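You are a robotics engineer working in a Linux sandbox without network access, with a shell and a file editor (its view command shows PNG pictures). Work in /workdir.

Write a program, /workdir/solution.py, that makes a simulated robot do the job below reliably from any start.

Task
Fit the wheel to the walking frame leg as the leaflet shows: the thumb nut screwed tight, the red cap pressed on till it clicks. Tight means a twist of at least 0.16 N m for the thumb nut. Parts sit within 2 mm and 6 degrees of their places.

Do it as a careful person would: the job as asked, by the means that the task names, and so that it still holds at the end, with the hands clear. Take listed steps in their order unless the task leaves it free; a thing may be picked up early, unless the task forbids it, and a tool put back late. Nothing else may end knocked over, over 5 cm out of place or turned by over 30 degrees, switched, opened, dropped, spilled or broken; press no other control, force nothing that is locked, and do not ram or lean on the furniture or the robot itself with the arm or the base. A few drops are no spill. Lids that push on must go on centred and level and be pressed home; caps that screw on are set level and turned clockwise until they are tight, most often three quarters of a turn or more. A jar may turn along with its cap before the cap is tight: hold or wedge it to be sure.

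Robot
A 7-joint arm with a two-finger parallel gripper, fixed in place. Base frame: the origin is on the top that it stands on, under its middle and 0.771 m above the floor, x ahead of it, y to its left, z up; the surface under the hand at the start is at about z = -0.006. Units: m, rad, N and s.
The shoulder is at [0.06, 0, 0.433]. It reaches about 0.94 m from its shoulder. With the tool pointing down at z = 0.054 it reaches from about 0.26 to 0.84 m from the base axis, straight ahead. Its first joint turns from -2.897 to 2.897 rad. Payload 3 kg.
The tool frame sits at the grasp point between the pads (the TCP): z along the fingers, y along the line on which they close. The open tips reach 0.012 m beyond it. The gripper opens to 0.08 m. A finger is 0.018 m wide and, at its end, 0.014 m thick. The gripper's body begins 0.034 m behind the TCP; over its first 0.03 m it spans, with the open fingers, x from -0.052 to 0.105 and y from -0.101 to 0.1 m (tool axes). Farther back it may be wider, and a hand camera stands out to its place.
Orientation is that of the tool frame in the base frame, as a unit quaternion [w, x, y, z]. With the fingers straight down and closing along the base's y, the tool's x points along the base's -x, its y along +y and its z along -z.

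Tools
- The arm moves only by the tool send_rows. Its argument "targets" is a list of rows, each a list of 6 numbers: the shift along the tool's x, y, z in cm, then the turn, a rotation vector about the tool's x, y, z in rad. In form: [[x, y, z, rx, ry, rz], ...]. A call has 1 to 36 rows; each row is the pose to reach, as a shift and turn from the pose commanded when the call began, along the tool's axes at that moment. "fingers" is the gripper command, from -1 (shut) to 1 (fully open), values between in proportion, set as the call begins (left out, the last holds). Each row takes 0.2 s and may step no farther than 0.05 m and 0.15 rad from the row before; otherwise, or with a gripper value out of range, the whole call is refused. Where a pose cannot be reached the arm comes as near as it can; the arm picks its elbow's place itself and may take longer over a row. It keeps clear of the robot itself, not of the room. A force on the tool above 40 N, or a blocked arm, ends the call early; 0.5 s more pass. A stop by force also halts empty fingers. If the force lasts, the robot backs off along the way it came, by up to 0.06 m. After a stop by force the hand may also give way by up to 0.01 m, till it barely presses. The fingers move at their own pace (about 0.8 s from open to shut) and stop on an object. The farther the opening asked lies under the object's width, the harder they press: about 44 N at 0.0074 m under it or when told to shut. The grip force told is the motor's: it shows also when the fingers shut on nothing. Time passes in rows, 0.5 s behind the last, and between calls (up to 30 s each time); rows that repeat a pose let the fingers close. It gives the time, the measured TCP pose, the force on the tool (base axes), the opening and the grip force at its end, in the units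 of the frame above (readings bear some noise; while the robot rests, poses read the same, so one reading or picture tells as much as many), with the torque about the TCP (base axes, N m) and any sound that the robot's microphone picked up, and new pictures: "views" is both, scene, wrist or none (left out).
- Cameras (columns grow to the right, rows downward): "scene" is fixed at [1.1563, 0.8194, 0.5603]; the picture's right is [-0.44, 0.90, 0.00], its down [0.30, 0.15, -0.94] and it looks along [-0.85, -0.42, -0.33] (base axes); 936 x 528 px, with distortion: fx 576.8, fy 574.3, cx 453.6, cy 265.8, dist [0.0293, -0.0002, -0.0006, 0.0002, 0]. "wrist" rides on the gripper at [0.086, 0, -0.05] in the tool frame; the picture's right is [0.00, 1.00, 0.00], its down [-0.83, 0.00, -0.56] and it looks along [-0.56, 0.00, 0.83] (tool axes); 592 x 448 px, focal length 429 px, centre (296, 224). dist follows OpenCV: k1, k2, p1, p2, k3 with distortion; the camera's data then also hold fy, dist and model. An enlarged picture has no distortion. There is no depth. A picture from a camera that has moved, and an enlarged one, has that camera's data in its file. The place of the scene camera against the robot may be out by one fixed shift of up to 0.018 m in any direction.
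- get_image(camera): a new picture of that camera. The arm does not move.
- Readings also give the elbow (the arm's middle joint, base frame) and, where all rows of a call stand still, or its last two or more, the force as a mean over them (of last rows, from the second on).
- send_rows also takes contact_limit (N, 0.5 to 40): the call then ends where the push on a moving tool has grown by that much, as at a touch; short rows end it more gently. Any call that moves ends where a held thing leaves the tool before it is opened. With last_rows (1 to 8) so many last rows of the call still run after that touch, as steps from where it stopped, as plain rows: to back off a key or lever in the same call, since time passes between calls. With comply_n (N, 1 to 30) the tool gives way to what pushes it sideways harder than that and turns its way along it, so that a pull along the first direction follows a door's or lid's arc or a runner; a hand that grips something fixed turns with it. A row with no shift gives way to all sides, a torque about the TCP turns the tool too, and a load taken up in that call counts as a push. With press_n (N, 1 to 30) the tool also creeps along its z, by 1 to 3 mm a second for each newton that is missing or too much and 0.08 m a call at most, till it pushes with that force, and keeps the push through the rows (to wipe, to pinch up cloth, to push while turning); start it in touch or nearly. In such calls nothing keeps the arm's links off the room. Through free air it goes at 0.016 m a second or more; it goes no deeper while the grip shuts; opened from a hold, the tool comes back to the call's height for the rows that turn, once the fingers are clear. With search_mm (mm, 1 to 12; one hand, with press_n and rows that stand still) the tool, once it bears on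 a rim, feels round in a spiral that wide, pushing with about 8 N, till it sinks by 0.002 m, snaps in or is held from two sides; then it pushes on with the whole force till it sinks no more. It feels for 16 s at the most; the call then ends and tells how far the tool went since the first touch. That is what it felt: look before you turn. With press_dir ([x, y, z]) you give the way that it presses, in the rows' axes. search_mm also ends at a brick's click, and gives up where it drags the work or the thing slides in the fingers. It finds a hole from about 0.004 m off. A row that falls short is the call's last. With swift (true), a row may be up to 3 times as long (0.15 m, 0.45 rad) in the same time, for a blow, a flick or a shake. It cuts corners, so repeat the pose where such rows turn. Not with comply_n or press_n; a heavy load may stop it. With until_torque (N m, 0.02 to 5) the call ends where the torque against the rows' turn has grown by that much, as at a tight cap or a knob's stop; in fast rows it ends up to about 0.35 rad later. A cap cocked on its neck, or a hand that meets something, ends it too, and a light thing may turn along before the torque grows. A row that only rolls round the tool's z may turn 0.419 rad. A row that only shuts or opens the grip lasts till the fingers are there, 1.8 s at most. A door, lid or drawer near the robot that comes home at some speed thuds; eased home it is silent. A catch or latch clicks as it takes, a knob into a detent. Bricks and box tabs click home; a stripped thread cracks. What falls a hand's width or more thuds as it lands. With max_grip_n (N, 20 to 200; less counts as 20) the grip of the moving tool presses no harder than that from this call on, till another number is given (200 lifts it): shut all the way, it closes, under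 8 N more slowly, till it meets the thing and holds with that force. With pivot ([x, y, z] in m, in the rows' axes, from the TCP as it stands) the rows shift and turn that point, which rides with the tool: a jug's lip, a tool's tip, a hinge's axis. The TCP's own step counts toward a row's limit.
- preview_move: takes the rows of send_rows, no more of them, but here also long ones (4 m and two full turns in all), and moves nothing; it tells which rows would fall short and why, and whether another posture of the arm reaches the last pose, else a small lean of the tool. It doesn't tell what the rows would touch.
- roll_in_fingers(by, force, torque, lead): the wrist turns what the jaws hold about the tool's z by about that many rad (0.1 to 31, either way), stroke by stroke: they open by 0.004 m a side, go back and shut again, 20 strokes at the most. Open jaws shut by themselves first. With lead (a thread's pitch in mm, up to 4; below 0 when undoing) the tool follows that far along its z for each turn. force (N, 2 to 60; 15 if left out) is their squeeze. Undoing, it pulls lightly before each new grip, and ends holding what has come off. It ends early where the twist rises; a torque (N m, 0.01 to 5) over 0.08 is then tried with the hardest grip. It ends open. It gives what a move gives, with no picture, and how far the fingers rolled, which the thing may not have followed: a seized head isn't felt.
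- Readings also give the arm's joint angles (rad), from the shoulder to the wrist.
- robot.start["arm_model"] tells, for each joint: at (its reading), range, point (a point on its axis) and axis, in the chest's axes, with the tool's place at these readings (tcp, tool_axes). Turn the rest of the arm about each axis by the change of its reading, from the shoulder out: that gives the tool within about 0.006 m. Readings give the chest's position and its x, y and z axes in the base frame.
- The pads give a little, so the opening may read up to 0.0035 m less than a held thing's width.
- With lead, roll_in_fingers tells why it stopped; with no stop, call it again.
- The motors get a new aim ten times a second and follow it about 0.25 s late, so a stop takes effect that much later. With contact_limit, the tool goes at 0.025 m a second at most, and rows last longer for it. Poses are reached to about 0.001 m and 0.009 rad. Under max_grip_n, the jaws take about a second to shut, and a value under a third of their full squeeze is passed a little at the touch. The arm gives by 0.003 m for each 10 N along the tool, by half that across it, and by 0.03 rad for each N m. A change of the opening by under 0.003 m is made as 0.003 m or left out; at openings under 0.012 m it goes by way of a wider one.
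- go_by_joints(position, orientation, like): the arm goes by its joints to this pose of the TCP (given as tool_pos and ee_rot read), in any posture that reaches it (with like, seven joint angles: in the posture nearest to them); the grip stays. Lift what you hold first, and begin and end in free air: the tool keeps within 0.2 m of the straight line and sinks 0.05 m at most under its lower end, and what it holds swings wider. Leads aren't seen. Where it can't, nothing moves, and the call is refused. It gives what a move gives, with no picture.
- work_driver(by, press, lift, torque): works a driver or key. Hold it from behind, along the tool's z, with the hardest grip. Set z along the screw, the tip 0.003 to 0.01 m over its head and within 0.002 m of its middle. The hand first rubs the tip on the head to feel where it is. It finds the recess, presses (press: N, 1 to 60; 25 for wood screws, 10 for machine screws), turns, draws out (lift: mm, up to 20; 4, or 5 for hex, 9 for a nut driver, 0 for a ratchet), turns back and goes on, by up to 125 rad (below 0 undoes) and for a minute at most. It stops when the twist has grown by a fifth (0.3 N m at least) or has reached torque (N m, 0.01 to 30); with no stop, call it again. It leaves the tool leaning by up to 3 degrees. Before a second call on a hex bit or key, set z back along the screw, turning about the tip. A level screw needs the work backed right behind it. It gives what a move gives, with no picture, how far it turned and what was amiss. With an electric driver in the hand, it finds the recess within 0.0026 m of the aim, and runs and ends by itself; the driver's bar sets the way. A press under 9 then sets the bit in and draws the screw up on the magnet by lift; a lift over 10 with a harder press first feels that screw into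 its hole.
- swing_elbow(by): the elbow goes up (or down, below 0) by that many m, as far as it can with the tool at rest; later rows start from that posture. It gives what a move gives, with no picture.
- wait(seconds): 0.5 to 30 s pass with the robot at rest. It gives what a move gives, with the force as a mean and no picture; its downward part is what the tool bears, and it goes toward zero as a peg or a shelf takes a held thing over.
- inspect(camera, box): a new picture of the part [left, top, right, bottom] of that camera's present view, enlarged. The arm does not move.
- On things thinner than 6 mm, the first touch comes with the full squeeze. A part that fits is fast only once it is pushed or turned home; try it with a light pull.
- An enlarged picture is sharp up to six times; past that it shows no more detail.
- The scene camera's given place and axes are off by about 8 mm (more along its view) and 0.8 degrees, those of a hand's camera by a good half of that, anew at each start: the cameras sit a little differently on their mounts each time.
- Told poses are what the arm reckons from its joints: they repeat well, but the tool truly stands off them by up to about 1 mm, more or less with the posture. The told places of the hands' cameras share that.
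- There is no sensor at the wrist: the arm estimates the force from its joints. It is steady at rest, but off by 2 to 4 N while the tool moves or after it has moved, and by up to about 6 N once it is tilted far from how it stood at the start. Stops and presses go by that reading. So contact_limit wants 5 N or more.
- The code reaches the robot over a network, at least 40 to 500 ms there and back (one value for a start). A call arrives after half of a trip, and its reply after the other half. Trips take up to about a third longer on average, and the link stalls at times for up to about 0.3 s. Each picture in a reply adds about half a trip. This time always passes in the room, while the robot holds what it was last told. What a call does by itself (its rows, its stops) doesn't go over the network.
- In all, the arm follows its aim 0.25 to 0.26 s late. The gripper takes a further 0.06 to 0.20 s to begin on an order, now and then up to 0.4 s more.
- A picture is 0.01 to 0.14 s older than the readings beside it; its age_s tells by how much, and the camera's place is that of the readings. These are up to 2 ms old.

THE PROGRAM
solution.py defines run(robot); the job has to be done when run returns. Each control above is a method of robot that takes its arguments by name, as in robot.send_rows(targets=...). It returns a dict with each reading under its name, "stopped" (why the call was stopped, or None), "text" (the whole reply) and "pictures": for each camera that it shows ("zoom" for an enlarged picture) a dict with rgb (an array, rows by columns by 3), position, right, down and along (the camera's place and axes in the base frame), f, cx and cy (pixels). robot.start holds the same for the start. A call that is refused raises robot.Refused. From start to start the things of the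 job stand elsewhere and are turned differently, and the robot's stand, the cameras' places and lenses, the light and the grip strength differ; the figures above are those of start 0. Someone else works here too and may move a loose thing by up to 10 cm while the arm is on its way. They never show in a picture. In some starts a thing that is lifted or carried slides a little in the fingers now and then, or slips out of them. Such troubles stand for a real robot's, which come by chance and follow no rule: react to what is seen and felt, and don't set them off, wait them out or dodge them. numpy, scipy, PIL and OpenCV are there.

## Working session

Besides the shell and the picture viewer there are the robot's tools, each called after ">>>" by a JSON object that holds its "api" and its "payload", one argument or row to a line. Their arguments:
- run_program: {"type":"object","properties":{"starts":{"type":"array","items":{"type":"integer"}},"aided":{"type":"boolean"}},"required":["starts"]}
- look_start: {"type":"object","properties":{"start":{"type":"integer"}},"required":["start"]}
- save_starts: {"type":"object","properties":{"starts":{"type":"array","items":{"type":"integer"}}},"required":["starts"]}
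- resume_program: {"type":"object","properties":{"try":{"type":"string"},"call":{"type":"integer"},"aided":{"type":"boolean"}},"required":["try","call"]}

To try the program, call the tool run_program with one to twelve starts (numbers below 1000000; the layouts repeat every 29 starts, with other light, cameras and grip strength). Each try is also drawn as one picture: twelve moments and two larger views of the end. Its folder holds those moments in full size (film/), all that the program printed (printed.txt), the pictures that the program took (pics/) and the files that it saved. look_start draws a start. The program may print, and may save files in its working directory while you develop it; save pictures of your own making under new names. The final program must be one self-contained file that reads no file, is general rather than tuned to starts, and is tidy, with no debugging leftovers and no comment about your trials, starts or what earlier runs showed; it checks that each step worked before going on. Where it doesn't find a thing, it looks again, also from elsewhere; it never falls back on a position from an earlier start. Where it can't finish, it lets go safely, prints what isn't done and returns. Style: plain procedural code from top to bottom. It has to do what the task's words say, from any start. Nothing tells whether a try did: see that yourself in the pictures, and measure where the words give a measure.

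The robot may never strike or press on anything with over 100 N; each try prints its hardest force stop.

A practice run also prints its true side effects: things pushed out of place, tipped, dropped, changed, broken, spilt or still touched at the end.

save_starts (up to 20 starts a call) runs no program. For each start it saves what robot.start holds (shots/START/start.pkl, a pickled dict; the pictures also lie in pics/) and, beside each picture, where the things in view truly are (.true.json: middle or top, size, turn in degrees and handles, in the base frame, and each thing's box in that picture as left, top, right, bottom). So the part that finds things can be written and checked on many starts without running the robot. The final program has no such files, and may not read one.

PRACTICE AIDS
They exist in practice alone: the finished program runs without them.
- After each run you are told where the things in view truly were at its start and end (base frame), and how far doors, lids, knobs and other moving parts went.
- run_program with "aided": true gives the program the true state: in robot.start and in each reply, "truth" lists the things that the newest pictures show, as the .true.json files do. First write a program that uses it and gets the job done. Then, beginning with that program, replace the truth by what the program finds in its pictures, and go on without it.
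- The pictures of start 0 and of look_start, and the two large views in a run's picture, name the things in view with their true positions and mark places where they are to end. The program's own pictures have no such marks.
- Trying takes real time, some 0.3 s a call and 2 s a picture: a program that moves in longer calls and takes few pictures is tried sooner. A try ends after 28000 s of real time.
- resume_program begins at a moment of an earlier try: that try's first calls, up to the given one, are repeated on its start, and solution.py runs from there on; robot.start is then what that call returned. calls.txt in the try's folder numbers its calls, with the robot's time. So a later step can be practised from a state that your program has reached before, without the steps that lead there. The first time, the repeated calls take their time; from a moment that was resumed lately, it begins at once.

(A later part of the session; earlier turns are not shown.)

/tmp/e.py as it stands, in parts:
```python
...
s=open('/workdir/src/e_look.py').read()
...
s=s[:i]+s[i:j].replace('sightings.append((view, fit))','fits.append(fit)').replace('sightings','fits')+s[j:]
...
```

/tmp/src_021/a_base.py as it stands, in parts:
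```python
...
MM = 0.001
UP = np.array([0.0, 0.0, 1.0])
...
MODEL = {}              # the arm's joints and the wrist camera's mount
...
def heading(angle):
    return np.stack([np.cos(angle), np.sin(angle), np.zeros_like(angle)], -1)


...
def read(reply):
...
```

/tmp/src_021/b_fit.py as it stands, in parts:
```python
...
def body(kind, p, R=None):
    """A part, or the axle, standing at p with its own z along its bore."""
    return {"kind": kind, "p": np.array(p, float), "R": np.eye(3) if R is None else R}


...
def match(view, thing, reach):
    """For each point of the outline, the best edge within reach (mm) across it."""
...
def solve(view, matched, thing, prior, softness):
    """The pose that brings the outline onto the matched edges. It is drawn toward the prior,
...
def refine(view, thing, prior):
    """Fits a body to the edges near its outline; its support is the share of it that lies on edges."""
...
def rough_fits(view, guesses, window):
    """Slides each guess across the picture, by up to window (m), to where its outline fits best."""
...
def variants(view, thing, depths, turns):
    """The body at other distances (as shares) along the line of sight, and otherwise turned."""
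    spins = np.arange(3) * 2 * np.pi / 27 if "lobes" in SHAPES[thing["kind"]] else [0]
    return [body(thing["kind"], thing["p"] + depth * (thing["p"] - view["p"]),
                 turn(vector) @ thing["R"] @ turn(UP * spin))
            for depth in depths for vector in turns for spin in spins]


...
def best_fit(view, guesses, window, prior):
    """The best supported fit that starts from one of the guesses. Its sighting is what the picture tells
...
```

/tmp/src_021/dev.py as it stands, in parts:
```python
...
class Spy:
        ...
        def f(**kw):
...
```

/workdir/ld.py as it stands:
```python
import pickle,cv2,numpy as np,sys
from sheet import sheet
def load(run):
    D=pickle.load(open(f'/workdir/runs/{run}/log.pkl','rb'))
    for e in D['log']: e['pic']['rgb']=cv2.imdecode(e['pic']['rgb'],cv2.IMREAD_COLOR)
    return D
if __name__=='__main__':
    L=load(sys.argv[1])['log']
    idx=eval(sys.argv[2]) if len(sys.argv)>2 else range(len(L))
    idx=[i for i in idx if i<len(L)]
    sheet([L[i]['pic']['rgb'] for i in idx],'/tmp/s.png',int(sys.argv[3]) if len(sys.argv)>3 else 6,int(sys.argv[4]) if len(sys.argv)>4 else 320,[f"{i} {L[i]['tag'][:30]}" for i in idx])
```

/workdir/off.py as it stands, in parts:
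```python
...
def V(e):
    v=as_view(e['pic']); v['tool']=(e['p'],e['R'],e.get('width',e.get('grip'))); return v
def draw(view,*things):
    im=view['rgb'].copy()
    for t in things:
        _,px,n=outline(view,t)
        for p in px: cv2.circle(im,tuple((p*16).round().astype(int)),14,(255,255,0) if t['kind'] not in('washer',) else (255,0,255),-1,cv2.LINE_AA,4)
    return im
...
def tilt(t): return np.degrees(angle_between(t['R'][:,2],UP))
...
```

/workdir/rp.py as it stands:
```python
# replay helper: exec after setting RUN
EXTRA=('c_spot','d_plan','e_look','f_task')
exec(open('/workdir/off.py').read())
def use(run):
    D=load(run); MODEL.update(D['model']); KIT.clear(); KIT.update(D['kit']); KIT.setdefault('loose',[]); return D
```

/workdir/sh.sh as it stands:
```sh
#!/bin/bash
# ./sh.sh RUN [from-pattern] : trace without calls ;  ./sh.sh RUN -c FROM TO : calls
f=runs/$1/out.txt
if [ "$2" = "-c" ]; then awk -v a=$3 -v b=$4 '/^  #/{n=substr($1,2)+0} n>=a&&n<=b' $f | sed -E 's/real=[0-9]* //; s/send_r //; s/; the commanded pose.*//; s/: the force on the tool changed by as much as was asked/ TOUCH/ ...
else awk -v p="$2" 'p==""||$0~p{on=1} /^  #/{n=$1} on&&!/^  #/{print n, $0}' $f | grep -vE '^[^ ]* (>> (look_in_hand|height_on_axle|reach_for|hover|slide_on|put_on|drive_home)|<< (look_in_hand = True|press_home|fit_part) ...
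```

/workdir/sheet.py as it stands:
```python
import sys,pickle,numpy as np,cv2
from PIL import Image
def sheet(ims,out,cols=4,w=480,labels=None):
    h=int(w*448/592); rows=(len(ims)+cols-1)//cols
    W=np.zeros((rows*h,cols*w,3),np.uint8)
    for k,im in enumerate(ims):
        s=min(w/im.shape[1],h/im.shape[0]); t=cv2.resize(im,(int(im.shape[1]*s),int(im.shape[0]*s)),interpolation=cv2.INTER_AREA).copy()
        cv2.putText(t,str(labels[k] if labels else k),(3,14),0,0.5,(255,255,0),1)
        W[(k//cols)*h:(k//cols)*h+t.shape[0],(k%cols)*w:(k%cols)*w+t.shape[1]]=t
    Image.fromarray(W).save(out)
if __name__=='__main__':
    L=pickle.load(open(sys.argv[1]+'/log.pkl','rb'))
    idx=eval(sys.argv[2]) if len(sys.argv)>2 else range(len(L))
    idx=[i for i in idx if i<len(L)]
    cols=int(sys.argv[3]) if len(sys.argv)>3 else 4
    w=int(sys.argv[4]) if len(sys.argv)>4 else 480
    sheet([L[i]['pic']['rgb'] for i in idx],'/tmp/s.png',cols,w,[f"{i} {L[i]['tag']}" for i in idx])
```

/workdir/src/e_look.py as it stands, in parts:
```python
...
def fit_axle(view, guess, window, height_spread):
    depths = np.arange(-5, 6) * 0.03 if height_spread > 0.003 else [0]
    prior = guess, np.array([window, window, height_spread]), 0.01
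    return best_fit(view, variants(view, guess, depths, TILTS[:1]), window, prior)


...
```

```bash
cd /workdir && ./sh.sh 023_start74 -c 96 155 | cut -c1-190
```

```text
  #96 move<settle<hover<put_on_axle t=119.3 [0.0887, 0.6127, 0.1207] F [-2.0, 1.0, 0.4] Mz 0.08 w 0.0235 {} 
  #97 move<settle<hover<put_on_axle t=120.4 [0.0894, 0.612, 0.1206] F [-1.2, 1.5, 1.0] Mz 0.09 w 0.0235 {} 
<< hover = True
>> slide_on -63.7 3
  #98 move<feel<slide_on<put_on_axle t=121.9 [0.0894, 0.6129, 0.1139] F [-0.5, 1.6, 0.3] Mz 0.16 w 0.0235 {'lim': 6} stopped in row 4 TOUCH
  #99 move<feel<slide_on<put_on_axle t=123.0 [0.0891, 0.6126, 0.1136] F [-1.6, 0.9, -0.3] Mz 0.1 w 0.0235 {'lim': 6} stopped in row 2 TOUCH
  #100 move<push<slide_on<put_on_axle t=123.8 [0.0894, 0.6122, 0.1136] F [-2.3, 3.2, 3.2] Mz 0.02 w 0.0235 {'lim': 32.0} 
  #101 move<push<slide_on<put_on_axle t=124.7 [0.0892, 0.6125, 0.1133] F [-1.4, 0.5, 6.7] Mz 0.02 w 0.0235 {'lim': 28.5} 
  #102 move<push<slide_on<put_on_axle t=125.6 [0.089, 0.6124, 0.1124] F [-2.5, -1.1, 12.2] Mz -0.02 w 0.0235 {'lim': 25.0} 
  #103 move<push<slide_on<put_on_axle t=126.7 [0.0893, 0.6127, 0.1105] F [-2.7, -3.7, 16.3] Mz 0.1 w 0.0235 {'lim': 19.5} 
  #104 move<push<slide_on<put_on_axle t=127.7 [0.0892, 0.6129, 0.107] F [-1.8, -4.8, 19.3] Mz 0.13 w 0.0235 {'lim': 15.4} 
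  #105 move<push<slide_on<put_on_axle t=129.0 [0.0891, 0.6127, 0.1024] F [-2.9, -0.8, 16.7] Mz 0.27 w 0.0235 {'lim': 12.4} 
  #106 move<push<slide_on<put_on_axle t=130.2 [0.0895, 0.6124, 0.0955] F [-2.0, 3.0, 17.1] Mz 0.24 w 0.0235 {'lim': 15.0} 
  #107 move<push<slide_on<put_on_axle t=131.5 [0.0896, 0.6121, 0.0905] F [-1.4, 3.8, 18.6] Mz 0.21 w 0.0235 {'lim': 14.6} 
  #108 move<push<slide_on<put_on_axle t=132.7 [0.0892, 0.6122, 0.0838] F [-0.2, 4.9, 17.1] Mz 0.25 w 0.0235 {'lim': 13.1} 
  #109 move<push<slide_on<put_on_axle t=133.9 [0.089, 0.6123, 0.0779] F [0.5, 2.4, 17.4] Mz 0.24 w 0.0235 {'lim': 14.6} 
  #110 move<push<slide_on<put_on_axle t=135.0 [0.0891, 0.6122, 0.0737] F [-1.2, 1.0, 17.2] Mz 0.26 w 0.0235 {'lim': 14.3} 
  #111 move<push<slide_on<put_on_axle t=137.0 [0.0892, 0.6113, 0.0738] F [-1.4, 1.6, -0.9] Mz 0.21 w 0.0235 {} 
<< slide_on = True
  #112 set_jaws<put_on_axle<fit_part t=139.0 [0.0893, 0.6117, 0.0732] F [-0.4, 1.9, 1.1] Mz 0.15 w 0.0336 {'fingers': -0.161} 
  #113 move<withdraw<put_on_axle<fit_part t=140.7 [0.0896, 0.6108, 0.1381] F [-0.8, 1.6, -2.0] Mz -0.09 w 0.0336 {} 
<< put_on_axle = True
>> drive_home bearing -63.7
>> height_on_axle bearing -63.7
  #114 move<travel<look_at_axle<height_on_axle t=141.7 [0.0922, 0.6202, 0.1721] F [-0.5, 1.3, -1.0] Mz -0.06 w 0.0336 {} 
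  #115 picture 30 close_picture<look_at_axle<height_on_axle<drive_home
FIT pic 30 fit_axle<look_at_axle<height_on_axle axle sup 0.78 p [0.0896 0.6119 0.1028] tilt 0.1 d [0.3, -0.6, 0.0]  cpu 0.0
  #116 picture 31 close_picture<height_on_axle<drive_home<fit_part
FIT pic 31 height_on_axle<drive_home<fit_part bearing sup 0.77 p [0.0897 0.6118 0.0644] tilt 2.3 d [0.0, -0.1, -6.8]  cpu 0.2
<< height_on_axle = 0.02475
>> press_home bearing -63.7 0.02475 30
  #117 set_jaws<press_home<drive_home<fit_part t=143.6 [0.0921, 0.6204, 0.172] F [-0.5, 1.4, -0.9] Mz -0.06 w 0.0134 {'fingers': -0.668} 
  #118 move<travel<look_at_axle<press_home t=146.5 [0.1356, 0.6401, 0.1347] F [-0.4, 1.2, 0.5] Mz 0.01 w 0.0134 {} 
  #119 picture 32 close_picture<look_at_axle<press_home<drive_home
FIT pic 32 fit_axle<look_at_axle<press_home axle sup 0.67 p [0.0942 0.6141 0.1028] tilt 0.3 d [4.5, 2.2, 0.0]  cpu 0.0
  #120 move<press_home<drive_home<fit_part t=148.2 [0.0955, 0.616, 0.128] F [-0.5, 2.1, 0.1] Mz -0.02 w 0.0134 {} 
  #121 move<feel<press_home<drive_home t=151.0 [0.0954, 0.6165, 0.0838] F [1.2, 2.5, 0.7] Mz 0.07 w 0.0137 {'lim': 8} 
  #122 move<push<press_home<drive_home t=151.9 [0.0949, 0.6168, 0.0824] F [0.7, 1.8, 3.0] Mz -0.04 w 0.0137 {'lim': 32.0} 
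  #123 move<push<press_home<drive_home t=152.9 [0.0954, 0.6176, 0.0817] F [0.1, 2.5, 10.3] Mz 0.06 w 0.0137 {'lim': 29.7} 
  #124 move<push<press_home<drive_home t=154.0 [0.0955, 0.6177, 0.0814] F [-1.5, 2.1, 17.4] Mz 0.06 w 0.0139 {'lim': 22.4} 
  #125 move<push<press_home<drive_home t=155.1 [0.0955, 0.6176, 0.0813] F [-2.1, 3.9, 21.6] Mz 0.08 w 0.0139 {'lim': 15.3} 
  #126 move<push<press_home<drive_home t=155.9 [0.0952, 0.6177, 0.0811] F [-1.9, 3.0, 26.6] Mz -0.03 w 0.0139 {'lim': 11.1} 
  #127 move<push<press_home<drive_home t=156.8 [0.0953, 0.6175, 0.0808] F [-2.1, 5.9, 27.8] Mz -0.04 w 0.0139 {'lim': 6.1} 
  #128 move<push<press_home<drive_home t=157.9 [0.0953, 0.6176, 0.0809] F [0.4, 2.1, 2.2] Mz -0.02 w 0.0137 {'lim': 6.0} stopped in row 1 TOUCH
  #129 move<press_home<drive_home<fit_part t=159.5 [0.0955, 0.6159, 0.127] F [-0.2, 0.9, 1.8] Mz 0.01 w 0.0134 {} 
<< press_home = None
>> height_on_axle bearing -63.7
  #130 move<travel<look_at_axle<height_on_axle t=160.5 [0.0957, 0.6162, 0.1607] F [0.2, -0.3, 0.4] Mz -0.09 w 0.0134 {} 
  #131 go_by_ sweep<travel<look_at_axle<height_on_axle t=163.0 [0.0977, 0.621, 0.1716] F [-0.6, 1.3, -1.1] Mz 0.15 w 0.0134 {} 
  #132 picture 33 close_picture<look_at_axle<height_on_axle<drive_home
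FIT pic 33 fit_axle<look_at_axle<height_on_axle axle sup 0.80 p [0.0896 0.6113 0.1028] tilt 0.1 d [-4.6, -2.8, 0.0]  cpu 0.0
  #133 picture 34 close_picture<height_on_axle<drive_home<fit_part
FIT pic 34 height_on_axle<drive_home<fit_part bearing sup 0.78 p [0.0898 0.6116 0.0631] tilt 6.7 d [0.2, 0.3, -8.1]  cpu 0.2
<< height_on_axle = 0.02345
>> press_home bearing -63.7 0.02345 34
  #134 move<travel<look_at_axle<press_home t=166.6 [0.1354, 0.6395, 0.1347] F [-0.4, 2.2, 0.5] Mz 0.16 w 0.0134 {} 
  #135 picture 35 close_picture<look_at_axle<press_home<drive_home
FIT pic 35 fit_axle<look_at_axle<press_home axle sup 0.67 p [0.0895 0.6113 0.1028] tilt 0.1 d [-0.1, -0.0, 0.0]  cpu 0.0
  #136 move<press_home<drive_home<fit_part t=168.3 [0.0909, 0.6139, 0.1277] F [-0.1, 2.2, 0.9] Mz 0.2 w 0.0134 {} 
  #137 move<feel<press_home<drive_home t=171.4 [0.0908, 0.6138, 0.0832] F [0.4, 0.9, 2.1] Mz 0.04 w 0.0134 {'lim': 8} 
  #138 move<push<press_home<drive_home t=172.2 [0.0907, 0.6136, 0.0816] F [-0.2, 1.1, 4.5] Mz 0.08 w 0.0134 {'lim': 36.0} 
  #139 move<push<press_home<drive_home t=173.3 [0.0909, 0.6145, 0.0815] F [0.9, -2.3, 13.7] Mz 0.02 w 0.0134 {'lim': 33.6} 
  #140 move<push<press_home<drive_home t=174.2 [0.0909, 0.6147, 0.0814] F [1.0, -0.5, 16.2] Mz -0.1 w 0.0134 {'lim': 24.4} 
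  #141 move<push<press_home<drive_home t=175.0 [0.091, 0.6143, 0.0788] F [-1.3, 1.7, 19.0] Mz 0.08 w 0.0134 {'lim': 21.9} 
  #142 move<push<press_home<drive_home t=176.1 [0.0902, 0.6135, 0.0739] F [0.0, 0.4, 18.5] Mz 0.14 w 0.0137 {'lim': 19.1} 
  #143 move<push<press_home<drive_home t=177.4 [0.0911, 0.6134, 0.0678] F [-1.8, 0.7, 18.4] Mz 0.24 w 0.0137 {'lim': 19.6} 
  #144 move<push<press_home<drive_home t=178.6 [0.0907, 0.6133, 0.0609] F [-0.1, 0.1, 18.3] Mz 0.12 w 0.0139 {'lim': 19.7} 
  #145 move<push<press_home<drive_home t=179.7 [0.0913, 0.6145, 0.0569] F [-0.7, 1.5, 17.3] Mz 0.13 w 0.0137 {'lim': 19.8} 
  #146 move<push<press_home<drive_home t=180.6 [0.0913, 0.6143, 0.0569] F [-1.1, 1.0, 22.1] Mz 0.12 w 0.0137 {'lim': 20.8} 
  #147 move<push<press_home<drive_home t=181.4 [0.0908, 0.614, 0.057] F [-0.1, 0.8, 26.1] Mz 0.06 w 0.0137 {'lim': 16.0} 
  #148 move<push<press_home<drive_home t=182.2 [0.0908, 0.6141, 0.0569] F [0.3, 0.6, 30.4] Mz 0.03 w 0.0139 {'lim': 12.0} 
  #149 move<push<press_home<drive_home t=183.1 [0.091, 0.6145, 0.0566] F [0.3, -0.6, 34.0] Mz 0.1 w 0.0139 {'lim': 7.7} 
  #150 move<push<press_home<drive_home t=184.0 [0.091, 0.6138, 0.0567] F [-0.6, 1.4, 35.2] Mz 0.08 w 0.0139 {'lim': 6.0} 
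  #151 move<push<press_home<drive_home t=185.6 [0.0906, 0.6139, 0.0572] F [-0.7, 2.1, 1.3] Mz -0.01 w 0.0134 {} 
  #152 move<press_home<drive_home<fit_part t=187.3 [0.091, 0.6138, 0.1266] F [0.7, 2.0, -1.1] Mz 0.09 w 0.0134 {} 
<< press_home = None
>> height_on_axle bearing -63.7
  #153 move<travel<look_at_axle<height_on_axle t=188.3 [0.0908, 0.6136, 0.1612] F [-0.6, 2.2, -0.9] Mz -0.08 w 0.0134 {} 
  #154 go_by_ sweep<travel<look_at_axle<height_on_axle t=190.8 [0.0933, 0.6182, 0.1713] F [-1.0, 1.0, 1.4] Mz -0.03 w 0.0134 {} 
  #155 picture 36 close_picture<look_at_axle<height_on_axle<drive_home
FIT pic 36 fit_axle<look_at_axle<height_on_axle axle sup 0.79 p [0.0894 0.6121 0.1028] tilt 0.1 d [-0.0, 0.8, 0.0]  cpu 0.0
```

```bash
cd /workdir && cat off.py; cat > t_1.py <<'P'
exec(open('/workdir/rp.py').read())
D=use('023_start74'); L=D['log']; ims=[];lab=[]
for i,k in ((32,0),(35,0),(66,0),(68,0)):
    e=L[i]; MODEL['fix']=e['fix']; v=V(e); f=e['fits'][k]
    ims.append(draw(v,f['fit'])); lab.append(f"{i} {f['fit']['support']:.2f}")
    if i==32:
        for th in rough_fits(v,f['guesses'],f['window']): r=refine(v,th,f['prior']); print(th['p'],r['p'],r['support'])
        r=refine(v,f['prior'][0],f['prior']); print(r['p'],r['support'])
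sheet(ims,'/tmp/s.png',2,700,lab)
P
python3 t_1.py
```

```text
# offline harness
import sys,pickle
for f in ('a_base','shapes','b_fit')+tuple(globals().get('EXTRA',())): exec(compile(open(f'/workdir/src/{f}.py').read(),f,'exec'),globals())
ARM.update(p=np.zeros(3),R=np.eye(3),width=0.08)
from ld import load
from sheet import sheet
np.set_printoptions(precision=3,suppress=True,linewidth=200)
NAMES={'axle spacer':'spacer','ball bearing':'bearing','frame wheel':'wheel','thick washer':'washer','thumb nut':'nut','axle cap':'cap'}
def V(e):
    v=as_view(e['pic']); v['tool']=(e['p'],e['R'],e.get('width',e.get('grip'))); return v
def draw(view,*things):
    im=view['rgb'].copy()
    for t in things:
        _,px,n=outline(view,t)
        for p in px: cv2.circle(im,tuple((p*16).round().astype(int)),14,(255,255,0) if t['kind'] not in('washer',) else (255,0,255),-1,cv2.LINE_AA,4)
    return im
def truths(T):
    out=[]
    for t in T:
        if t['centre'] not in [o['centre'] for o in out]: out.append(t)
    return out
def tilt(t): return np.degrees(angle_between(t['R'][:,2],UP))
def setfix(v):
    p,R=v['told']; MODEL['fix']=np.r_[R.T@(v['p']-p),rotvec(R.T@v['R'])]
[0.09  0.612 0.103] [0.09  0.612 0.103] 0.5846453
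[0.094 0.614 0.102] [0.094 0.614 0.103] 0.67122203
[0.09  0.612 0.103] 0.5951018
```

View /tmp/s.png

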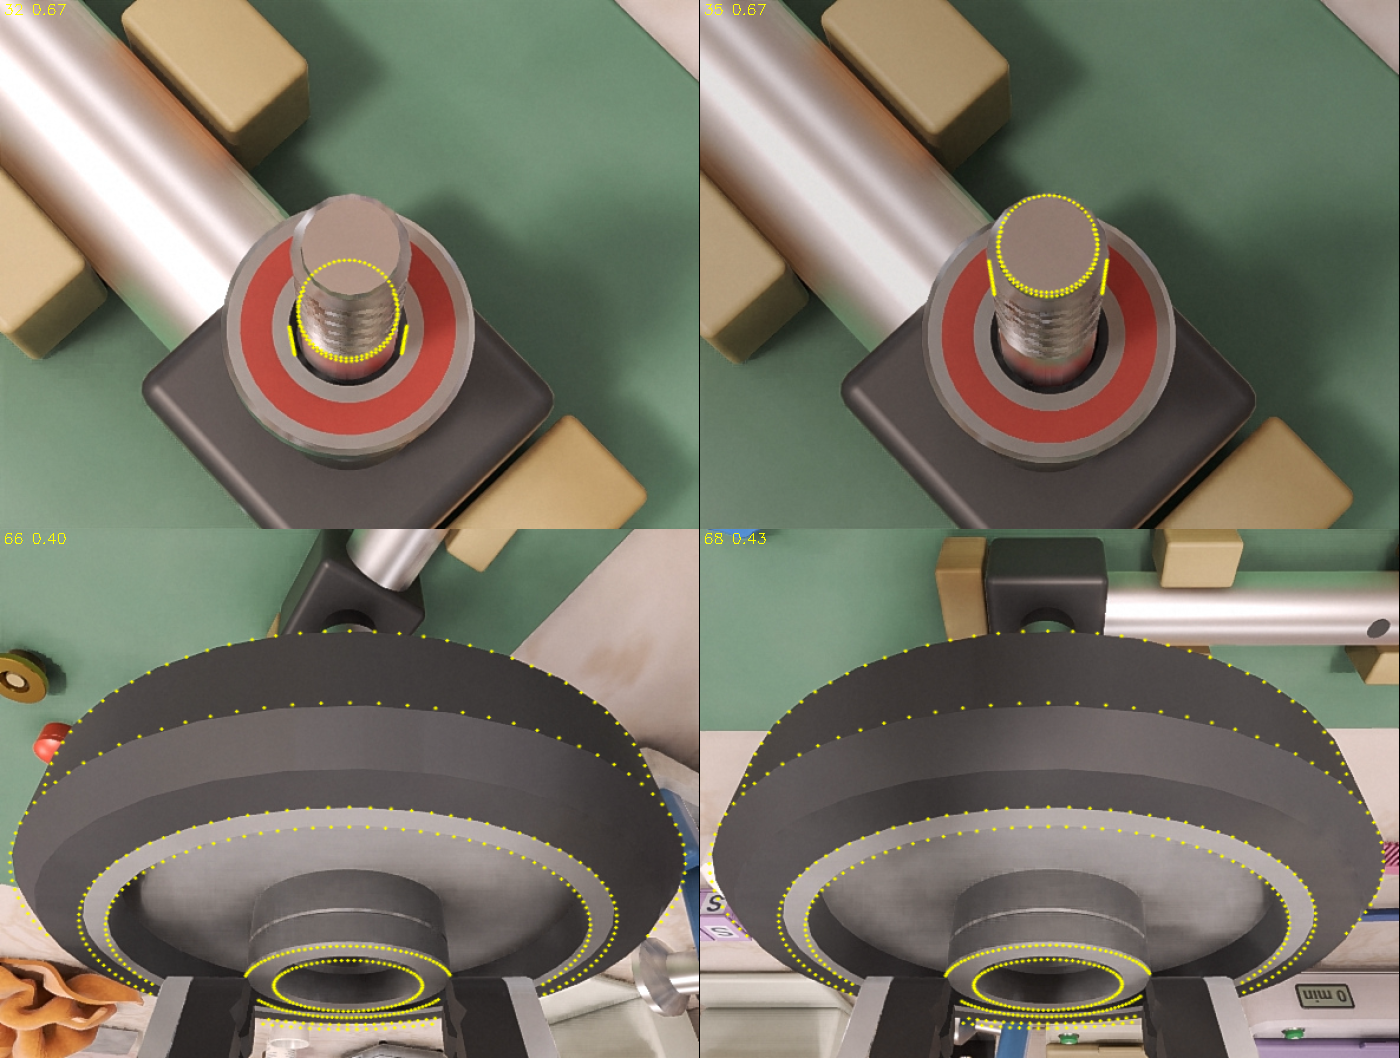

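```bash
cd /workdir && cat > t_ax.py <<'P'
exec(open('/workdir/rp.py').read())
import glob
from multiprocessing import Pool
def one(run):
    D=use(run); out=[]; rng=np.random.default_rng(0)
    for i,e in enumerate(D['log']):
        if 'look_at_axle' not in e['tag'] or not e['fits']: continue
        f=e['fits'][0]
        if f['fit']['support']<0.45: continue
        MODEL['fix']=e['fix']; v=V(e); t=f['fit']; kind=t['kind']
        if run=='023_start74' and i==32: t=f['prior'][0]
        hs=0.003 if kind=='cap' else 0.2*MM
        g=f['prior'][0]
        a=fit_axle(v,g,0.002,hs); res=[a['support'],np.linalg.norm((a['p']-t['p'])[:2])*1e3]
        for k in range(4):
            d=heading(rng.uniform(0,6.28))*rng.uniform(2.5,8)*MM
            g2=body(kind,np.r_[t['p'][:2],g['p'][2]]+d); a=fit_axle(v,g2,0.002,hs)
            res+=[a['support'],np.linalg.norm((a['p']-t['p'])[:2])*1e3]
        out.append((run,i,kind+('L' if e['R'][2,0]>0.5 else ''),res))
    return out
runs=[f.split('/')[-2] for f in sorted(glob.glob('runs/02[013]*/log.pkl'))]
R=sum(Pool(6).map(one,runs),[])
for k in ('axle','axleL','cap'):
    A=np.array([r[3] for r in R if r[2]==k]); print(k,len(A),'true sup pct',np.percentile(A[:,0],[0,1,5,50]),'err max',np.sort(A[:,1])[-5:])
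    B=A[:,2:].reshape(-1,2); w=B[B[:,1]>0.8]; print('   false',len(w),'of',len(B),np.percentile(w[:,0],[50,90,97,99,100]))
P
nproc; time python3 t_ax.py
```

```text
2
axle 531 true sup pct [0.096 0.179 0.386 0.824] err max [11.262 11.72  12.811 12.959 13.03 ]
   false 1436 of 2124 [0.255 0.441 0.498 0.533 0.57 ]
axleL 34 true sup pct [0.327 0.342 0.511 0.812] err max [0.04  0.268 0.501 7.755 9.477]
   false 119 of 136 [0.346 0.515 0.587 0.61  0.622]
cap 29 true sup pct [0.857 0.858 0.861 0.881] err max [0.008 0.009 0.009 0.011 0.018]
   false 97 of 116 [0.27  0.35  0.394 0.403 0.412]
real	0m57.172s
user	1m50.722s
sys	0m2.182s
```

```bash
cd /workdir && cat > t_wh.py <<'P'
exec(open('/workdir/rp.py').read())
import glob
from multiprocessing import Pool
def refine2(view, thing, prior, reaches):
    for reach in reaches:
        matched = match(view, thing, reach)
        if matched: thing = solve(view, matched, thing, prior, reach / 3)
    matched = match(view, thing, 0.3)
    return {**thing, "support": matched["support"] if matched else 0.0}
def one(run):
    D=use(run); out=[]
    for i,e in enumerate(D['log']):
        if 'look_in_hand' not in e['tag'] or not e['fits']: continue
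        f=e['fits'][0]; t=f['fit']
        if t['support']>0.62: continue
        MODEL['fix']=e['fix']; v=V(e); g=f['prior'][0]; R=e['R']
        s=lambda a:f"{a['support']:.2f} {np.round((a['p']-g['p'])@R*1e3,1).tolist()} {tilt(a):.1f}"
        a=refine2(v,t,f['prior'],(2.4,1.6,1.2,.8,.5,.3))
        b=refine2(v,t,f['prior'],(1.2,.8,.5,.3))
        turns = [R[:, 1] * angle for angle in np.arange(-2 , 3) * 0.13]
        gs=[x for d in (0,0.003,0.006) for x in variants(v,{**g,'p':g['p']-UP*d},[0],turns)]
        c=best_fit(v,gs,0.004,f['prior'])
        out.append(f"{run} {i} {t['kind']} | {s(t)} | {s(a)} | {s(b)} | {s(c)}")
    return out
runs=[f.split('/')[-2] for f in sorted(glob.glob('runs/02[013]*/log.pkl')+glob.glob('runs/019*/log.pkl'))]
print('\n'.join(sum(Pool(2).map(one,runs),[])))
P
time python3 t_wh.py
```

```text
020_start40 48 wheel | 0.52 [-1.9, 0.5, 0.3] 8.4 | 0.57 [-0.6, -0.6, -0.6] 8.4 | 0.51 [-1.6, 0.6, 0.1] 8.4 | 0.50 [0.2, 0.4, -1.2] 8.8
020_start40 49 wheel | 0.58 [1.7, 3.1, -1.5] 0.6 | 0.57 [1.7, 2.7, -1.5] 0.7 | 0.56 [1.6, 2.9, -1.4] 0.7 | 0.54 [-1.0, 4.1, 0.4] 0.6
020_start40 50 wheel | 0.56 [-0.1, -0.8, 0.3] 0.3 | 0.53 [0.7, -1.5, -0.3] 0.3 | 0.57 [-0.2, -0.9, 0.3] 0.3 | 0.54 [-1.7, 0.2, 1.4] 0.3
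021_start60 48 wheel | 0.59 [-0.6, -0.1, 0.1] 0.5 | 0.59 [-0.6, -0.1, 0.1] 0.5 | 0.59 [-0.6, -0.1, 0.1] 0.5 | 0.59 [-0.6, -0.1, 0.1] 0.5
021_start60 49 wheel | 0.61 [0.7, 0.1, -0.1] 0.0 | 0.60 [0.6, 0.1, -0.2] 0.2 | 0.61 [0.6, 0.1, -0.2] 0.2 | 0.61 [0.7, 0.1, -0.1] 0.1
023_start69 45 wheel | 0.55 [0.1, 0.0, -0.4] 8.5 | 0.50 [0.1, 0.0, -0.4] 8.5 | 0.54 [0.1, -0.0, -0.4] 8.5 | 0.56 [0.1, 0.0, -0.3] 8.6
023_start69 46 wheel | 0.54 [-0.3, -0.1, -0.1] 0.6 | 0.53 [-0.3, -0.1, -0.2] 0.6 | 0.51 [-0.3, -0.0, -0.2] 0.7 | 0.54 [-0.4, -0.5, -0.2] 0.4
023_start74 52 wheel | 0.37 [-2.1, 3.9, -0.2] 16.0 | 0.38 [-2.2, 2.8, 0.2] 16.2 | 0.38 [-2.1, 3.8, -0.2] 16.0 | 0.27 [3.3, 2.9, 6.5] 14.7
023_start74 66 wheel | 0.40 [2.2, 0.2, 4.7] 0.7 | 0.66 [2.4, 0.3, 6.0] 0.5 | 0.41 [2.1, 0.2, 5.0] 0.6 | 0.66 [2.4, 0.3, 6.0] 0.5
023_start74 67 wheel | 0.43 [1.9, -0.1, 4.6] 0.6 | 0.69 [2.2, 0.2, 5.8] 0.6 | 0.41 [1.9, -0.1, 4.8] 0.6 | 0.72 [2.3, 0.2, 5.8] 0.9
023_start74 68 wheel | 0.43 [2.0, -0.2, 4.6] 0.4 | 0.69 [2.2, 0.1, 5.7] 0.8 | 0.41 [1.9, -0.2, 4.7] 0.4 | 0.69 [2.2, 0.1, 5.7] 0.8
real	0m6.979s
user	0m11.381s
sys	0m0.926s
```

```bash
cd /workdir && cat > t_1.py <<'P'
exec(open('/workdir/rp.py').read())
ims=[];lab=[]
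for run,i,k in (('020_start40',48,0),('020_start40',49,0),('023_start69',45,0),('023_start69',46,0)):
    D=use(run); L=D['log']
    e=L[i]; MODEL['fix']=e['fix']; v=V(e); f=e['fits'][k]
    ims.append(draw(v,f['fit'])); lab.append(f"{i} {f['fit']['support']:.2f}")
    print(np.degrees(np.arcsin(e['R'][2,0])),(f['fit']['p']-e['p'])@e['R']*1e3)
sheet(ims,'/tmp/s.png',2,640,lab)
P
python3 t_1.py; grep -h "reach_for = <wheel" runs/02[013]*/out.txt | sed -E 's/.*<wheel (\[[^]]*\]).*cost ([0-9.]*).*yaw/\1 \2 yaw/' | awk '{print $NF}' | sort -n | uniq -c
```

```text
-26.12889821023821 [ 9.317  0.651 20.717]
-34.64128003793239 [16.291  0.229 15.501]
-25.64880814887019 [11.523 -0.204 20.122]
-34.050045369397424 [11.198 -0.268 20.023]
      3 -26>
      2 -17>
      1 -9>
     29 0>
      1 None
```

View /tmp/s.png

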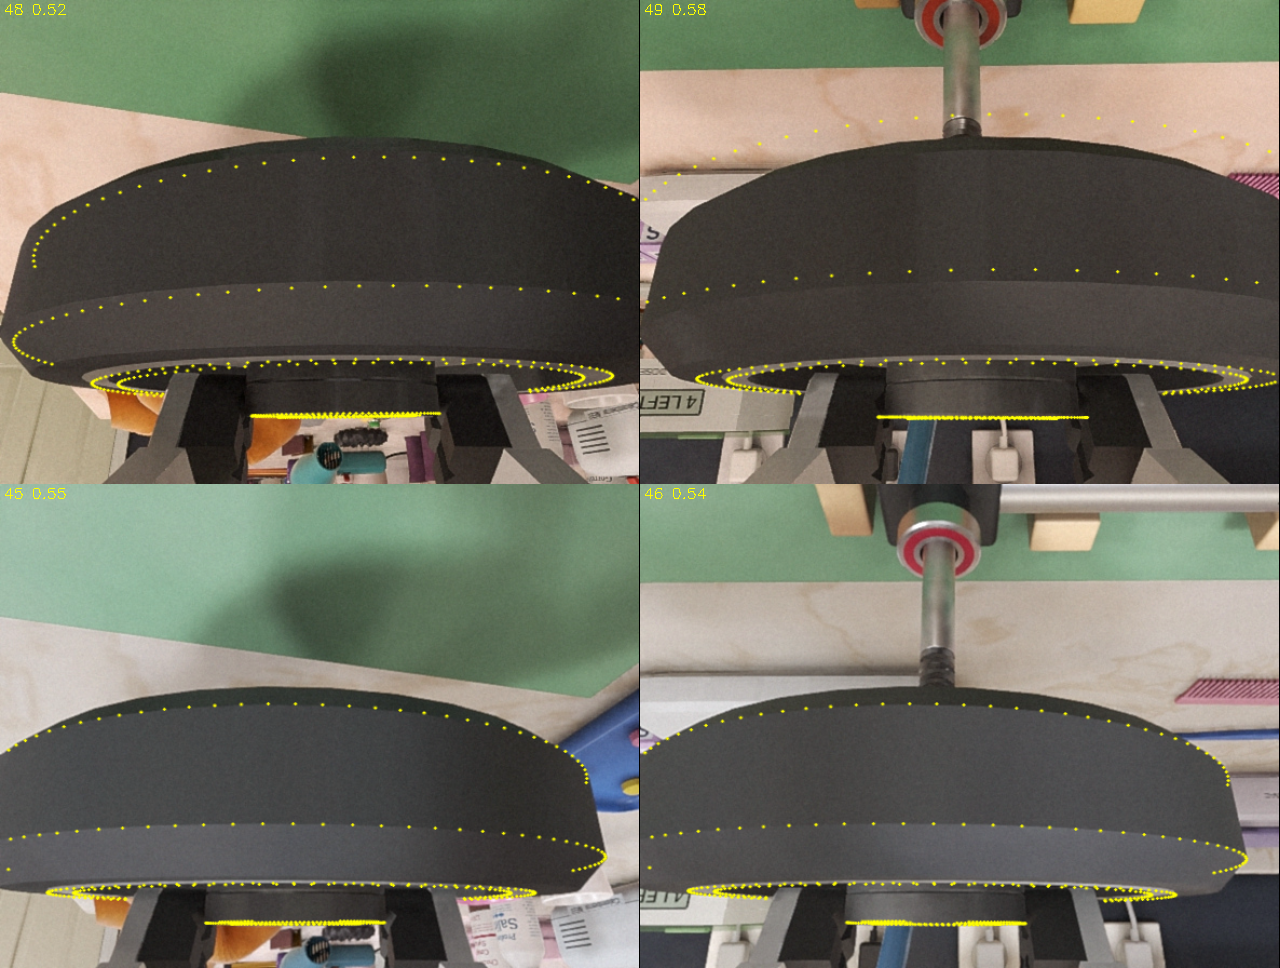

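```bash
cd /workdir && cat > solution.py <<'P'
import numpy as np
def yaw(robot):
    r = robot.get_image(camera="scene")
    T = {t['name']: t for t in r['truth']}
    if 'thumb nut' not in T:
        T = {t['name']: t for t in robot.get_image(camera="wrist")['truth']}
    n = T.get('thumb nut'); return (n['yaw'], n['centre']) if n else None
def probe(robot, top):
    robot.send_rows(targets=[[0]*6]*2, fingers=-1); r = robot.wait(seconds=1); m0 = r['moment'][2]; out = []
    print('grip', r['gripper_force'], r['grip_width'])
    for k in range(10):
        r = robot.send_rows(targets=[[0,0,0,0,0,0.006]]*3); m = r['moment'][2]
        out.append((round(m - m0, 2), yaw(robot)[0]))
        if m - m0 > top: break
    robot.send_rows(targets=[[0]*6]*2, fingers=0.15); r = robot.wait(seconds=1)
    print('  probe', out, 'carried', round(m - r['moment'][2], 2), yaw(robot))
def run(robot):
    for tq in (0.1, 0.16, 0.22, 0.22, 0.26, 0.26, 0.3):
        for k in range(3):
            r = robot.roll_in_fingers(by=15 if tq == 0.1 else 1.5, lead=1.5, torque=tq)
            print(tq, r['text'].partition('fingers rolled:')[2].replace('\n', ' / ')[:90], r['tool_pos'], yaw(robot))
            robot.send_rows(targets=[[0, 0, -(0.0925 - r['tool_pos'][2]) * 100, 0, 0, 0]])
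            if 'torque asked' in r['text'] or tq > 0.1: break
        if tq == 0.22: probe(robot, 0.25)
P
```

```text
(no output)
```

>>> {"api": "resume_program", "payload": {
  "try": "023_start71",
  "call": 300,
  "aided": true
}}

```text
start 71: the program ran to its end; ended at 721 s after 46 calls; force stops 0; side effects: none; picture: runs/024_start71/film.png
truly, at the start (base frame, m): walking frame leg middle [0.317, 0.045, 0.048], turned -2.0 degrees; axle spacer middle [0.462, -0.041, 0.001], turned 59.0 degrees; ball bearing middle [0.288, -0.097, -0.003], turned -27.0 degrees; frame wheel middle [0.732, -0.004, 0.012], turned -116.0 degrees; ball bearing middle [0.242, -0.077, -0.001], turned 93.0 degrees; thick washer middle [0.534, -0.061, 0.005], turned -2.0 degrees; thumb nut middle [0.593, -0.094, 0.003], turned 72.0 degrees; axle cap middle [0.552, -0.024, 0.002], turned -141.0 degrees; crusher lever middle [0.478, 0.228, 0.136], turned to 80.0 degrees (shut 0.0, open 80.0); hearing aid dryer start button middle [0.444, 0.457, 0.05], slid to -0.0 (shut 0.0, open 0.003); rechargeable battery middle [0.478, 0.388, 0.017], turned 88.0 degrees; rechargeable battery middle [0.508, 0.387, 0.017], turned 88.0 degrees; tablet crusher middle [0.552, 0.225, 0.025], turned 88.0 degrees; hearing aid dryer lid middle [0.413, 0.517, 0.053], turned to -0.0 degrees (shut 0.0, open 105.0); battery charger lid middle [0.573, 0.514, 0.06], turned to -0.0 degrees (shut 0.0, open 105.0); hearing aid dryer middle [0.412, 0.501, 0.019], turned -2.0 degrees
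truly, at the end (base frame, m): walking frame leg middle [0.315, 0.045, 0.048], turned -2.0 degrees; frame wheel middle [0.442, 0.039, 0.053], turned -116.0 degrees; ball bearing middle [0.442, 0.039, 0.068], turned 45.0 degrees; thick washer middle [0.442, 0.039, 0.073], turned 0.0 degrees; thumb nut middle [0.442, 0.039, 0.083], turned -108.0 degrees; axle cap middle [0.552, -0.024, 0.002], turned -141.0 degrees; wheel jig middle [0.443, 0.007, 0.005], turned -2.0 degrees; crusher lever middle [0.478, 0.228, 0.136], turned to 80.0 degrees (shut 0.0, open 80.0); tablet crusher middle [0.552, 0.225, 0.025], turned 88.0 degrees; top hearing drawer middle [0.61, 0.048, -0.191], slid to 0.0 (shut 0.0, open 0.38); tablet counting tray middle [0.769, 0.157, -0.003], turned -2.0 degrees; top tablet drawer middle [0.18, 0.064, -0.191], slid to 0.0 (shut 0.0, open 0.38)
truly, parts that move: crusher lever turns from 0 (shut) to 80 (open) degrees: 80 at the start, 80 to 80 on the way, 80 at the end; hearing aid dryer start button slides from 0 (shut) to 3 (open) mm: -0 at the start, -0 to -0 on the way, -0 at the end; hearing aid dryer lid turns from 0 (shut) to 105 (open) degrees: -0 at the start, -0 to -0 on the way, -0 at the end; battery charger lid turns from 0 (shut) to 105 (open) degrees: -0 at the start, -0 to -0 on the way, -0 at the end; sunday lid turns from 0 (shut) to 115 (open) degrees: -0 at the start, -0 to -0 on the way, -0 at the end; top hearing drawer slides from 0 (shut) to 380 (open) mm: 0 at the start, 0 to 0 on the way, 0 at the end; top tablet drawer slides from 0 (shut) to 380 (open) mm: 0 at the start, 0 to 0 on the way, 0 at the end; monday lid turns from 0 (shut) to 115 (open) degrees: -0 at the start, -0 to -0 on the way, -0 at the end
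0.1  14.992 / strokes: 6 [0.4428, 0.0397, 0.0885] (-69.0, [0.443, 0.039, 0.088])
0.1  13.614 / strokes: 5 [0.4416, 0.0397, 0.09] (-133.0, [0.442, 0.04, 0.085])
0.1  4.992 / strokes: 4 / stopped: the twist at the wrist rose to the torque asked for [0.4417, 0.0401, 0.0904] (-89.0, [0.441, 0.04, 0.083])
0.16  0.035 / strokes: 2 / stopped: the twist at the wrist rose to the torque asked for [0.4415, 0.0397, 0.0925] (-95.0, [0.441, 0.04, 0.083])
0.22  0.035 / strokes: 2 / stopped: the twist at the wrist rose to the torque asked for [0.4416, 0.0398, 0.0924] (-101.0, [0.441, 0.04, 0.083])
grip 26.7 0.0301
  probe [(0.11, -101.0), (0.29, -101.0)] carried 0.26 (-101.0, [0.441, 0.04, 0.083])
0.22  0.017 / strokes: 2 / stopped: the twist at the wrist rose to the torque asked for [0.4418, 0.0397, 0.0922] (-104.0, [0.442, 0.04, 0.083])
grip 27.5 0.0301
  probe [(0.13, -104.0), (0.3, -104.0)] carried 0.26 (-104.0, [0.442, 0.04, 0.083])
0.26  0.035 / strokes: 2 / stopped: the twist at the wrist rose to the torque asked for [0.4418, 0.0392, 0.092] (-108.0, [0.442, 0.04, 0.083])
0.26  0.017 / strokes: 2 / stopped: the twist at the wrist rose to the torque asked for [0.442, 0.0391, 0.092] (-107.0, [0.442, 0.04, 0.083])
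0.3  1.501 / strokes: 2 [0.4421, 0.04, 0.0923] (-108.0, [0.442, 0.039, 0.083])
```

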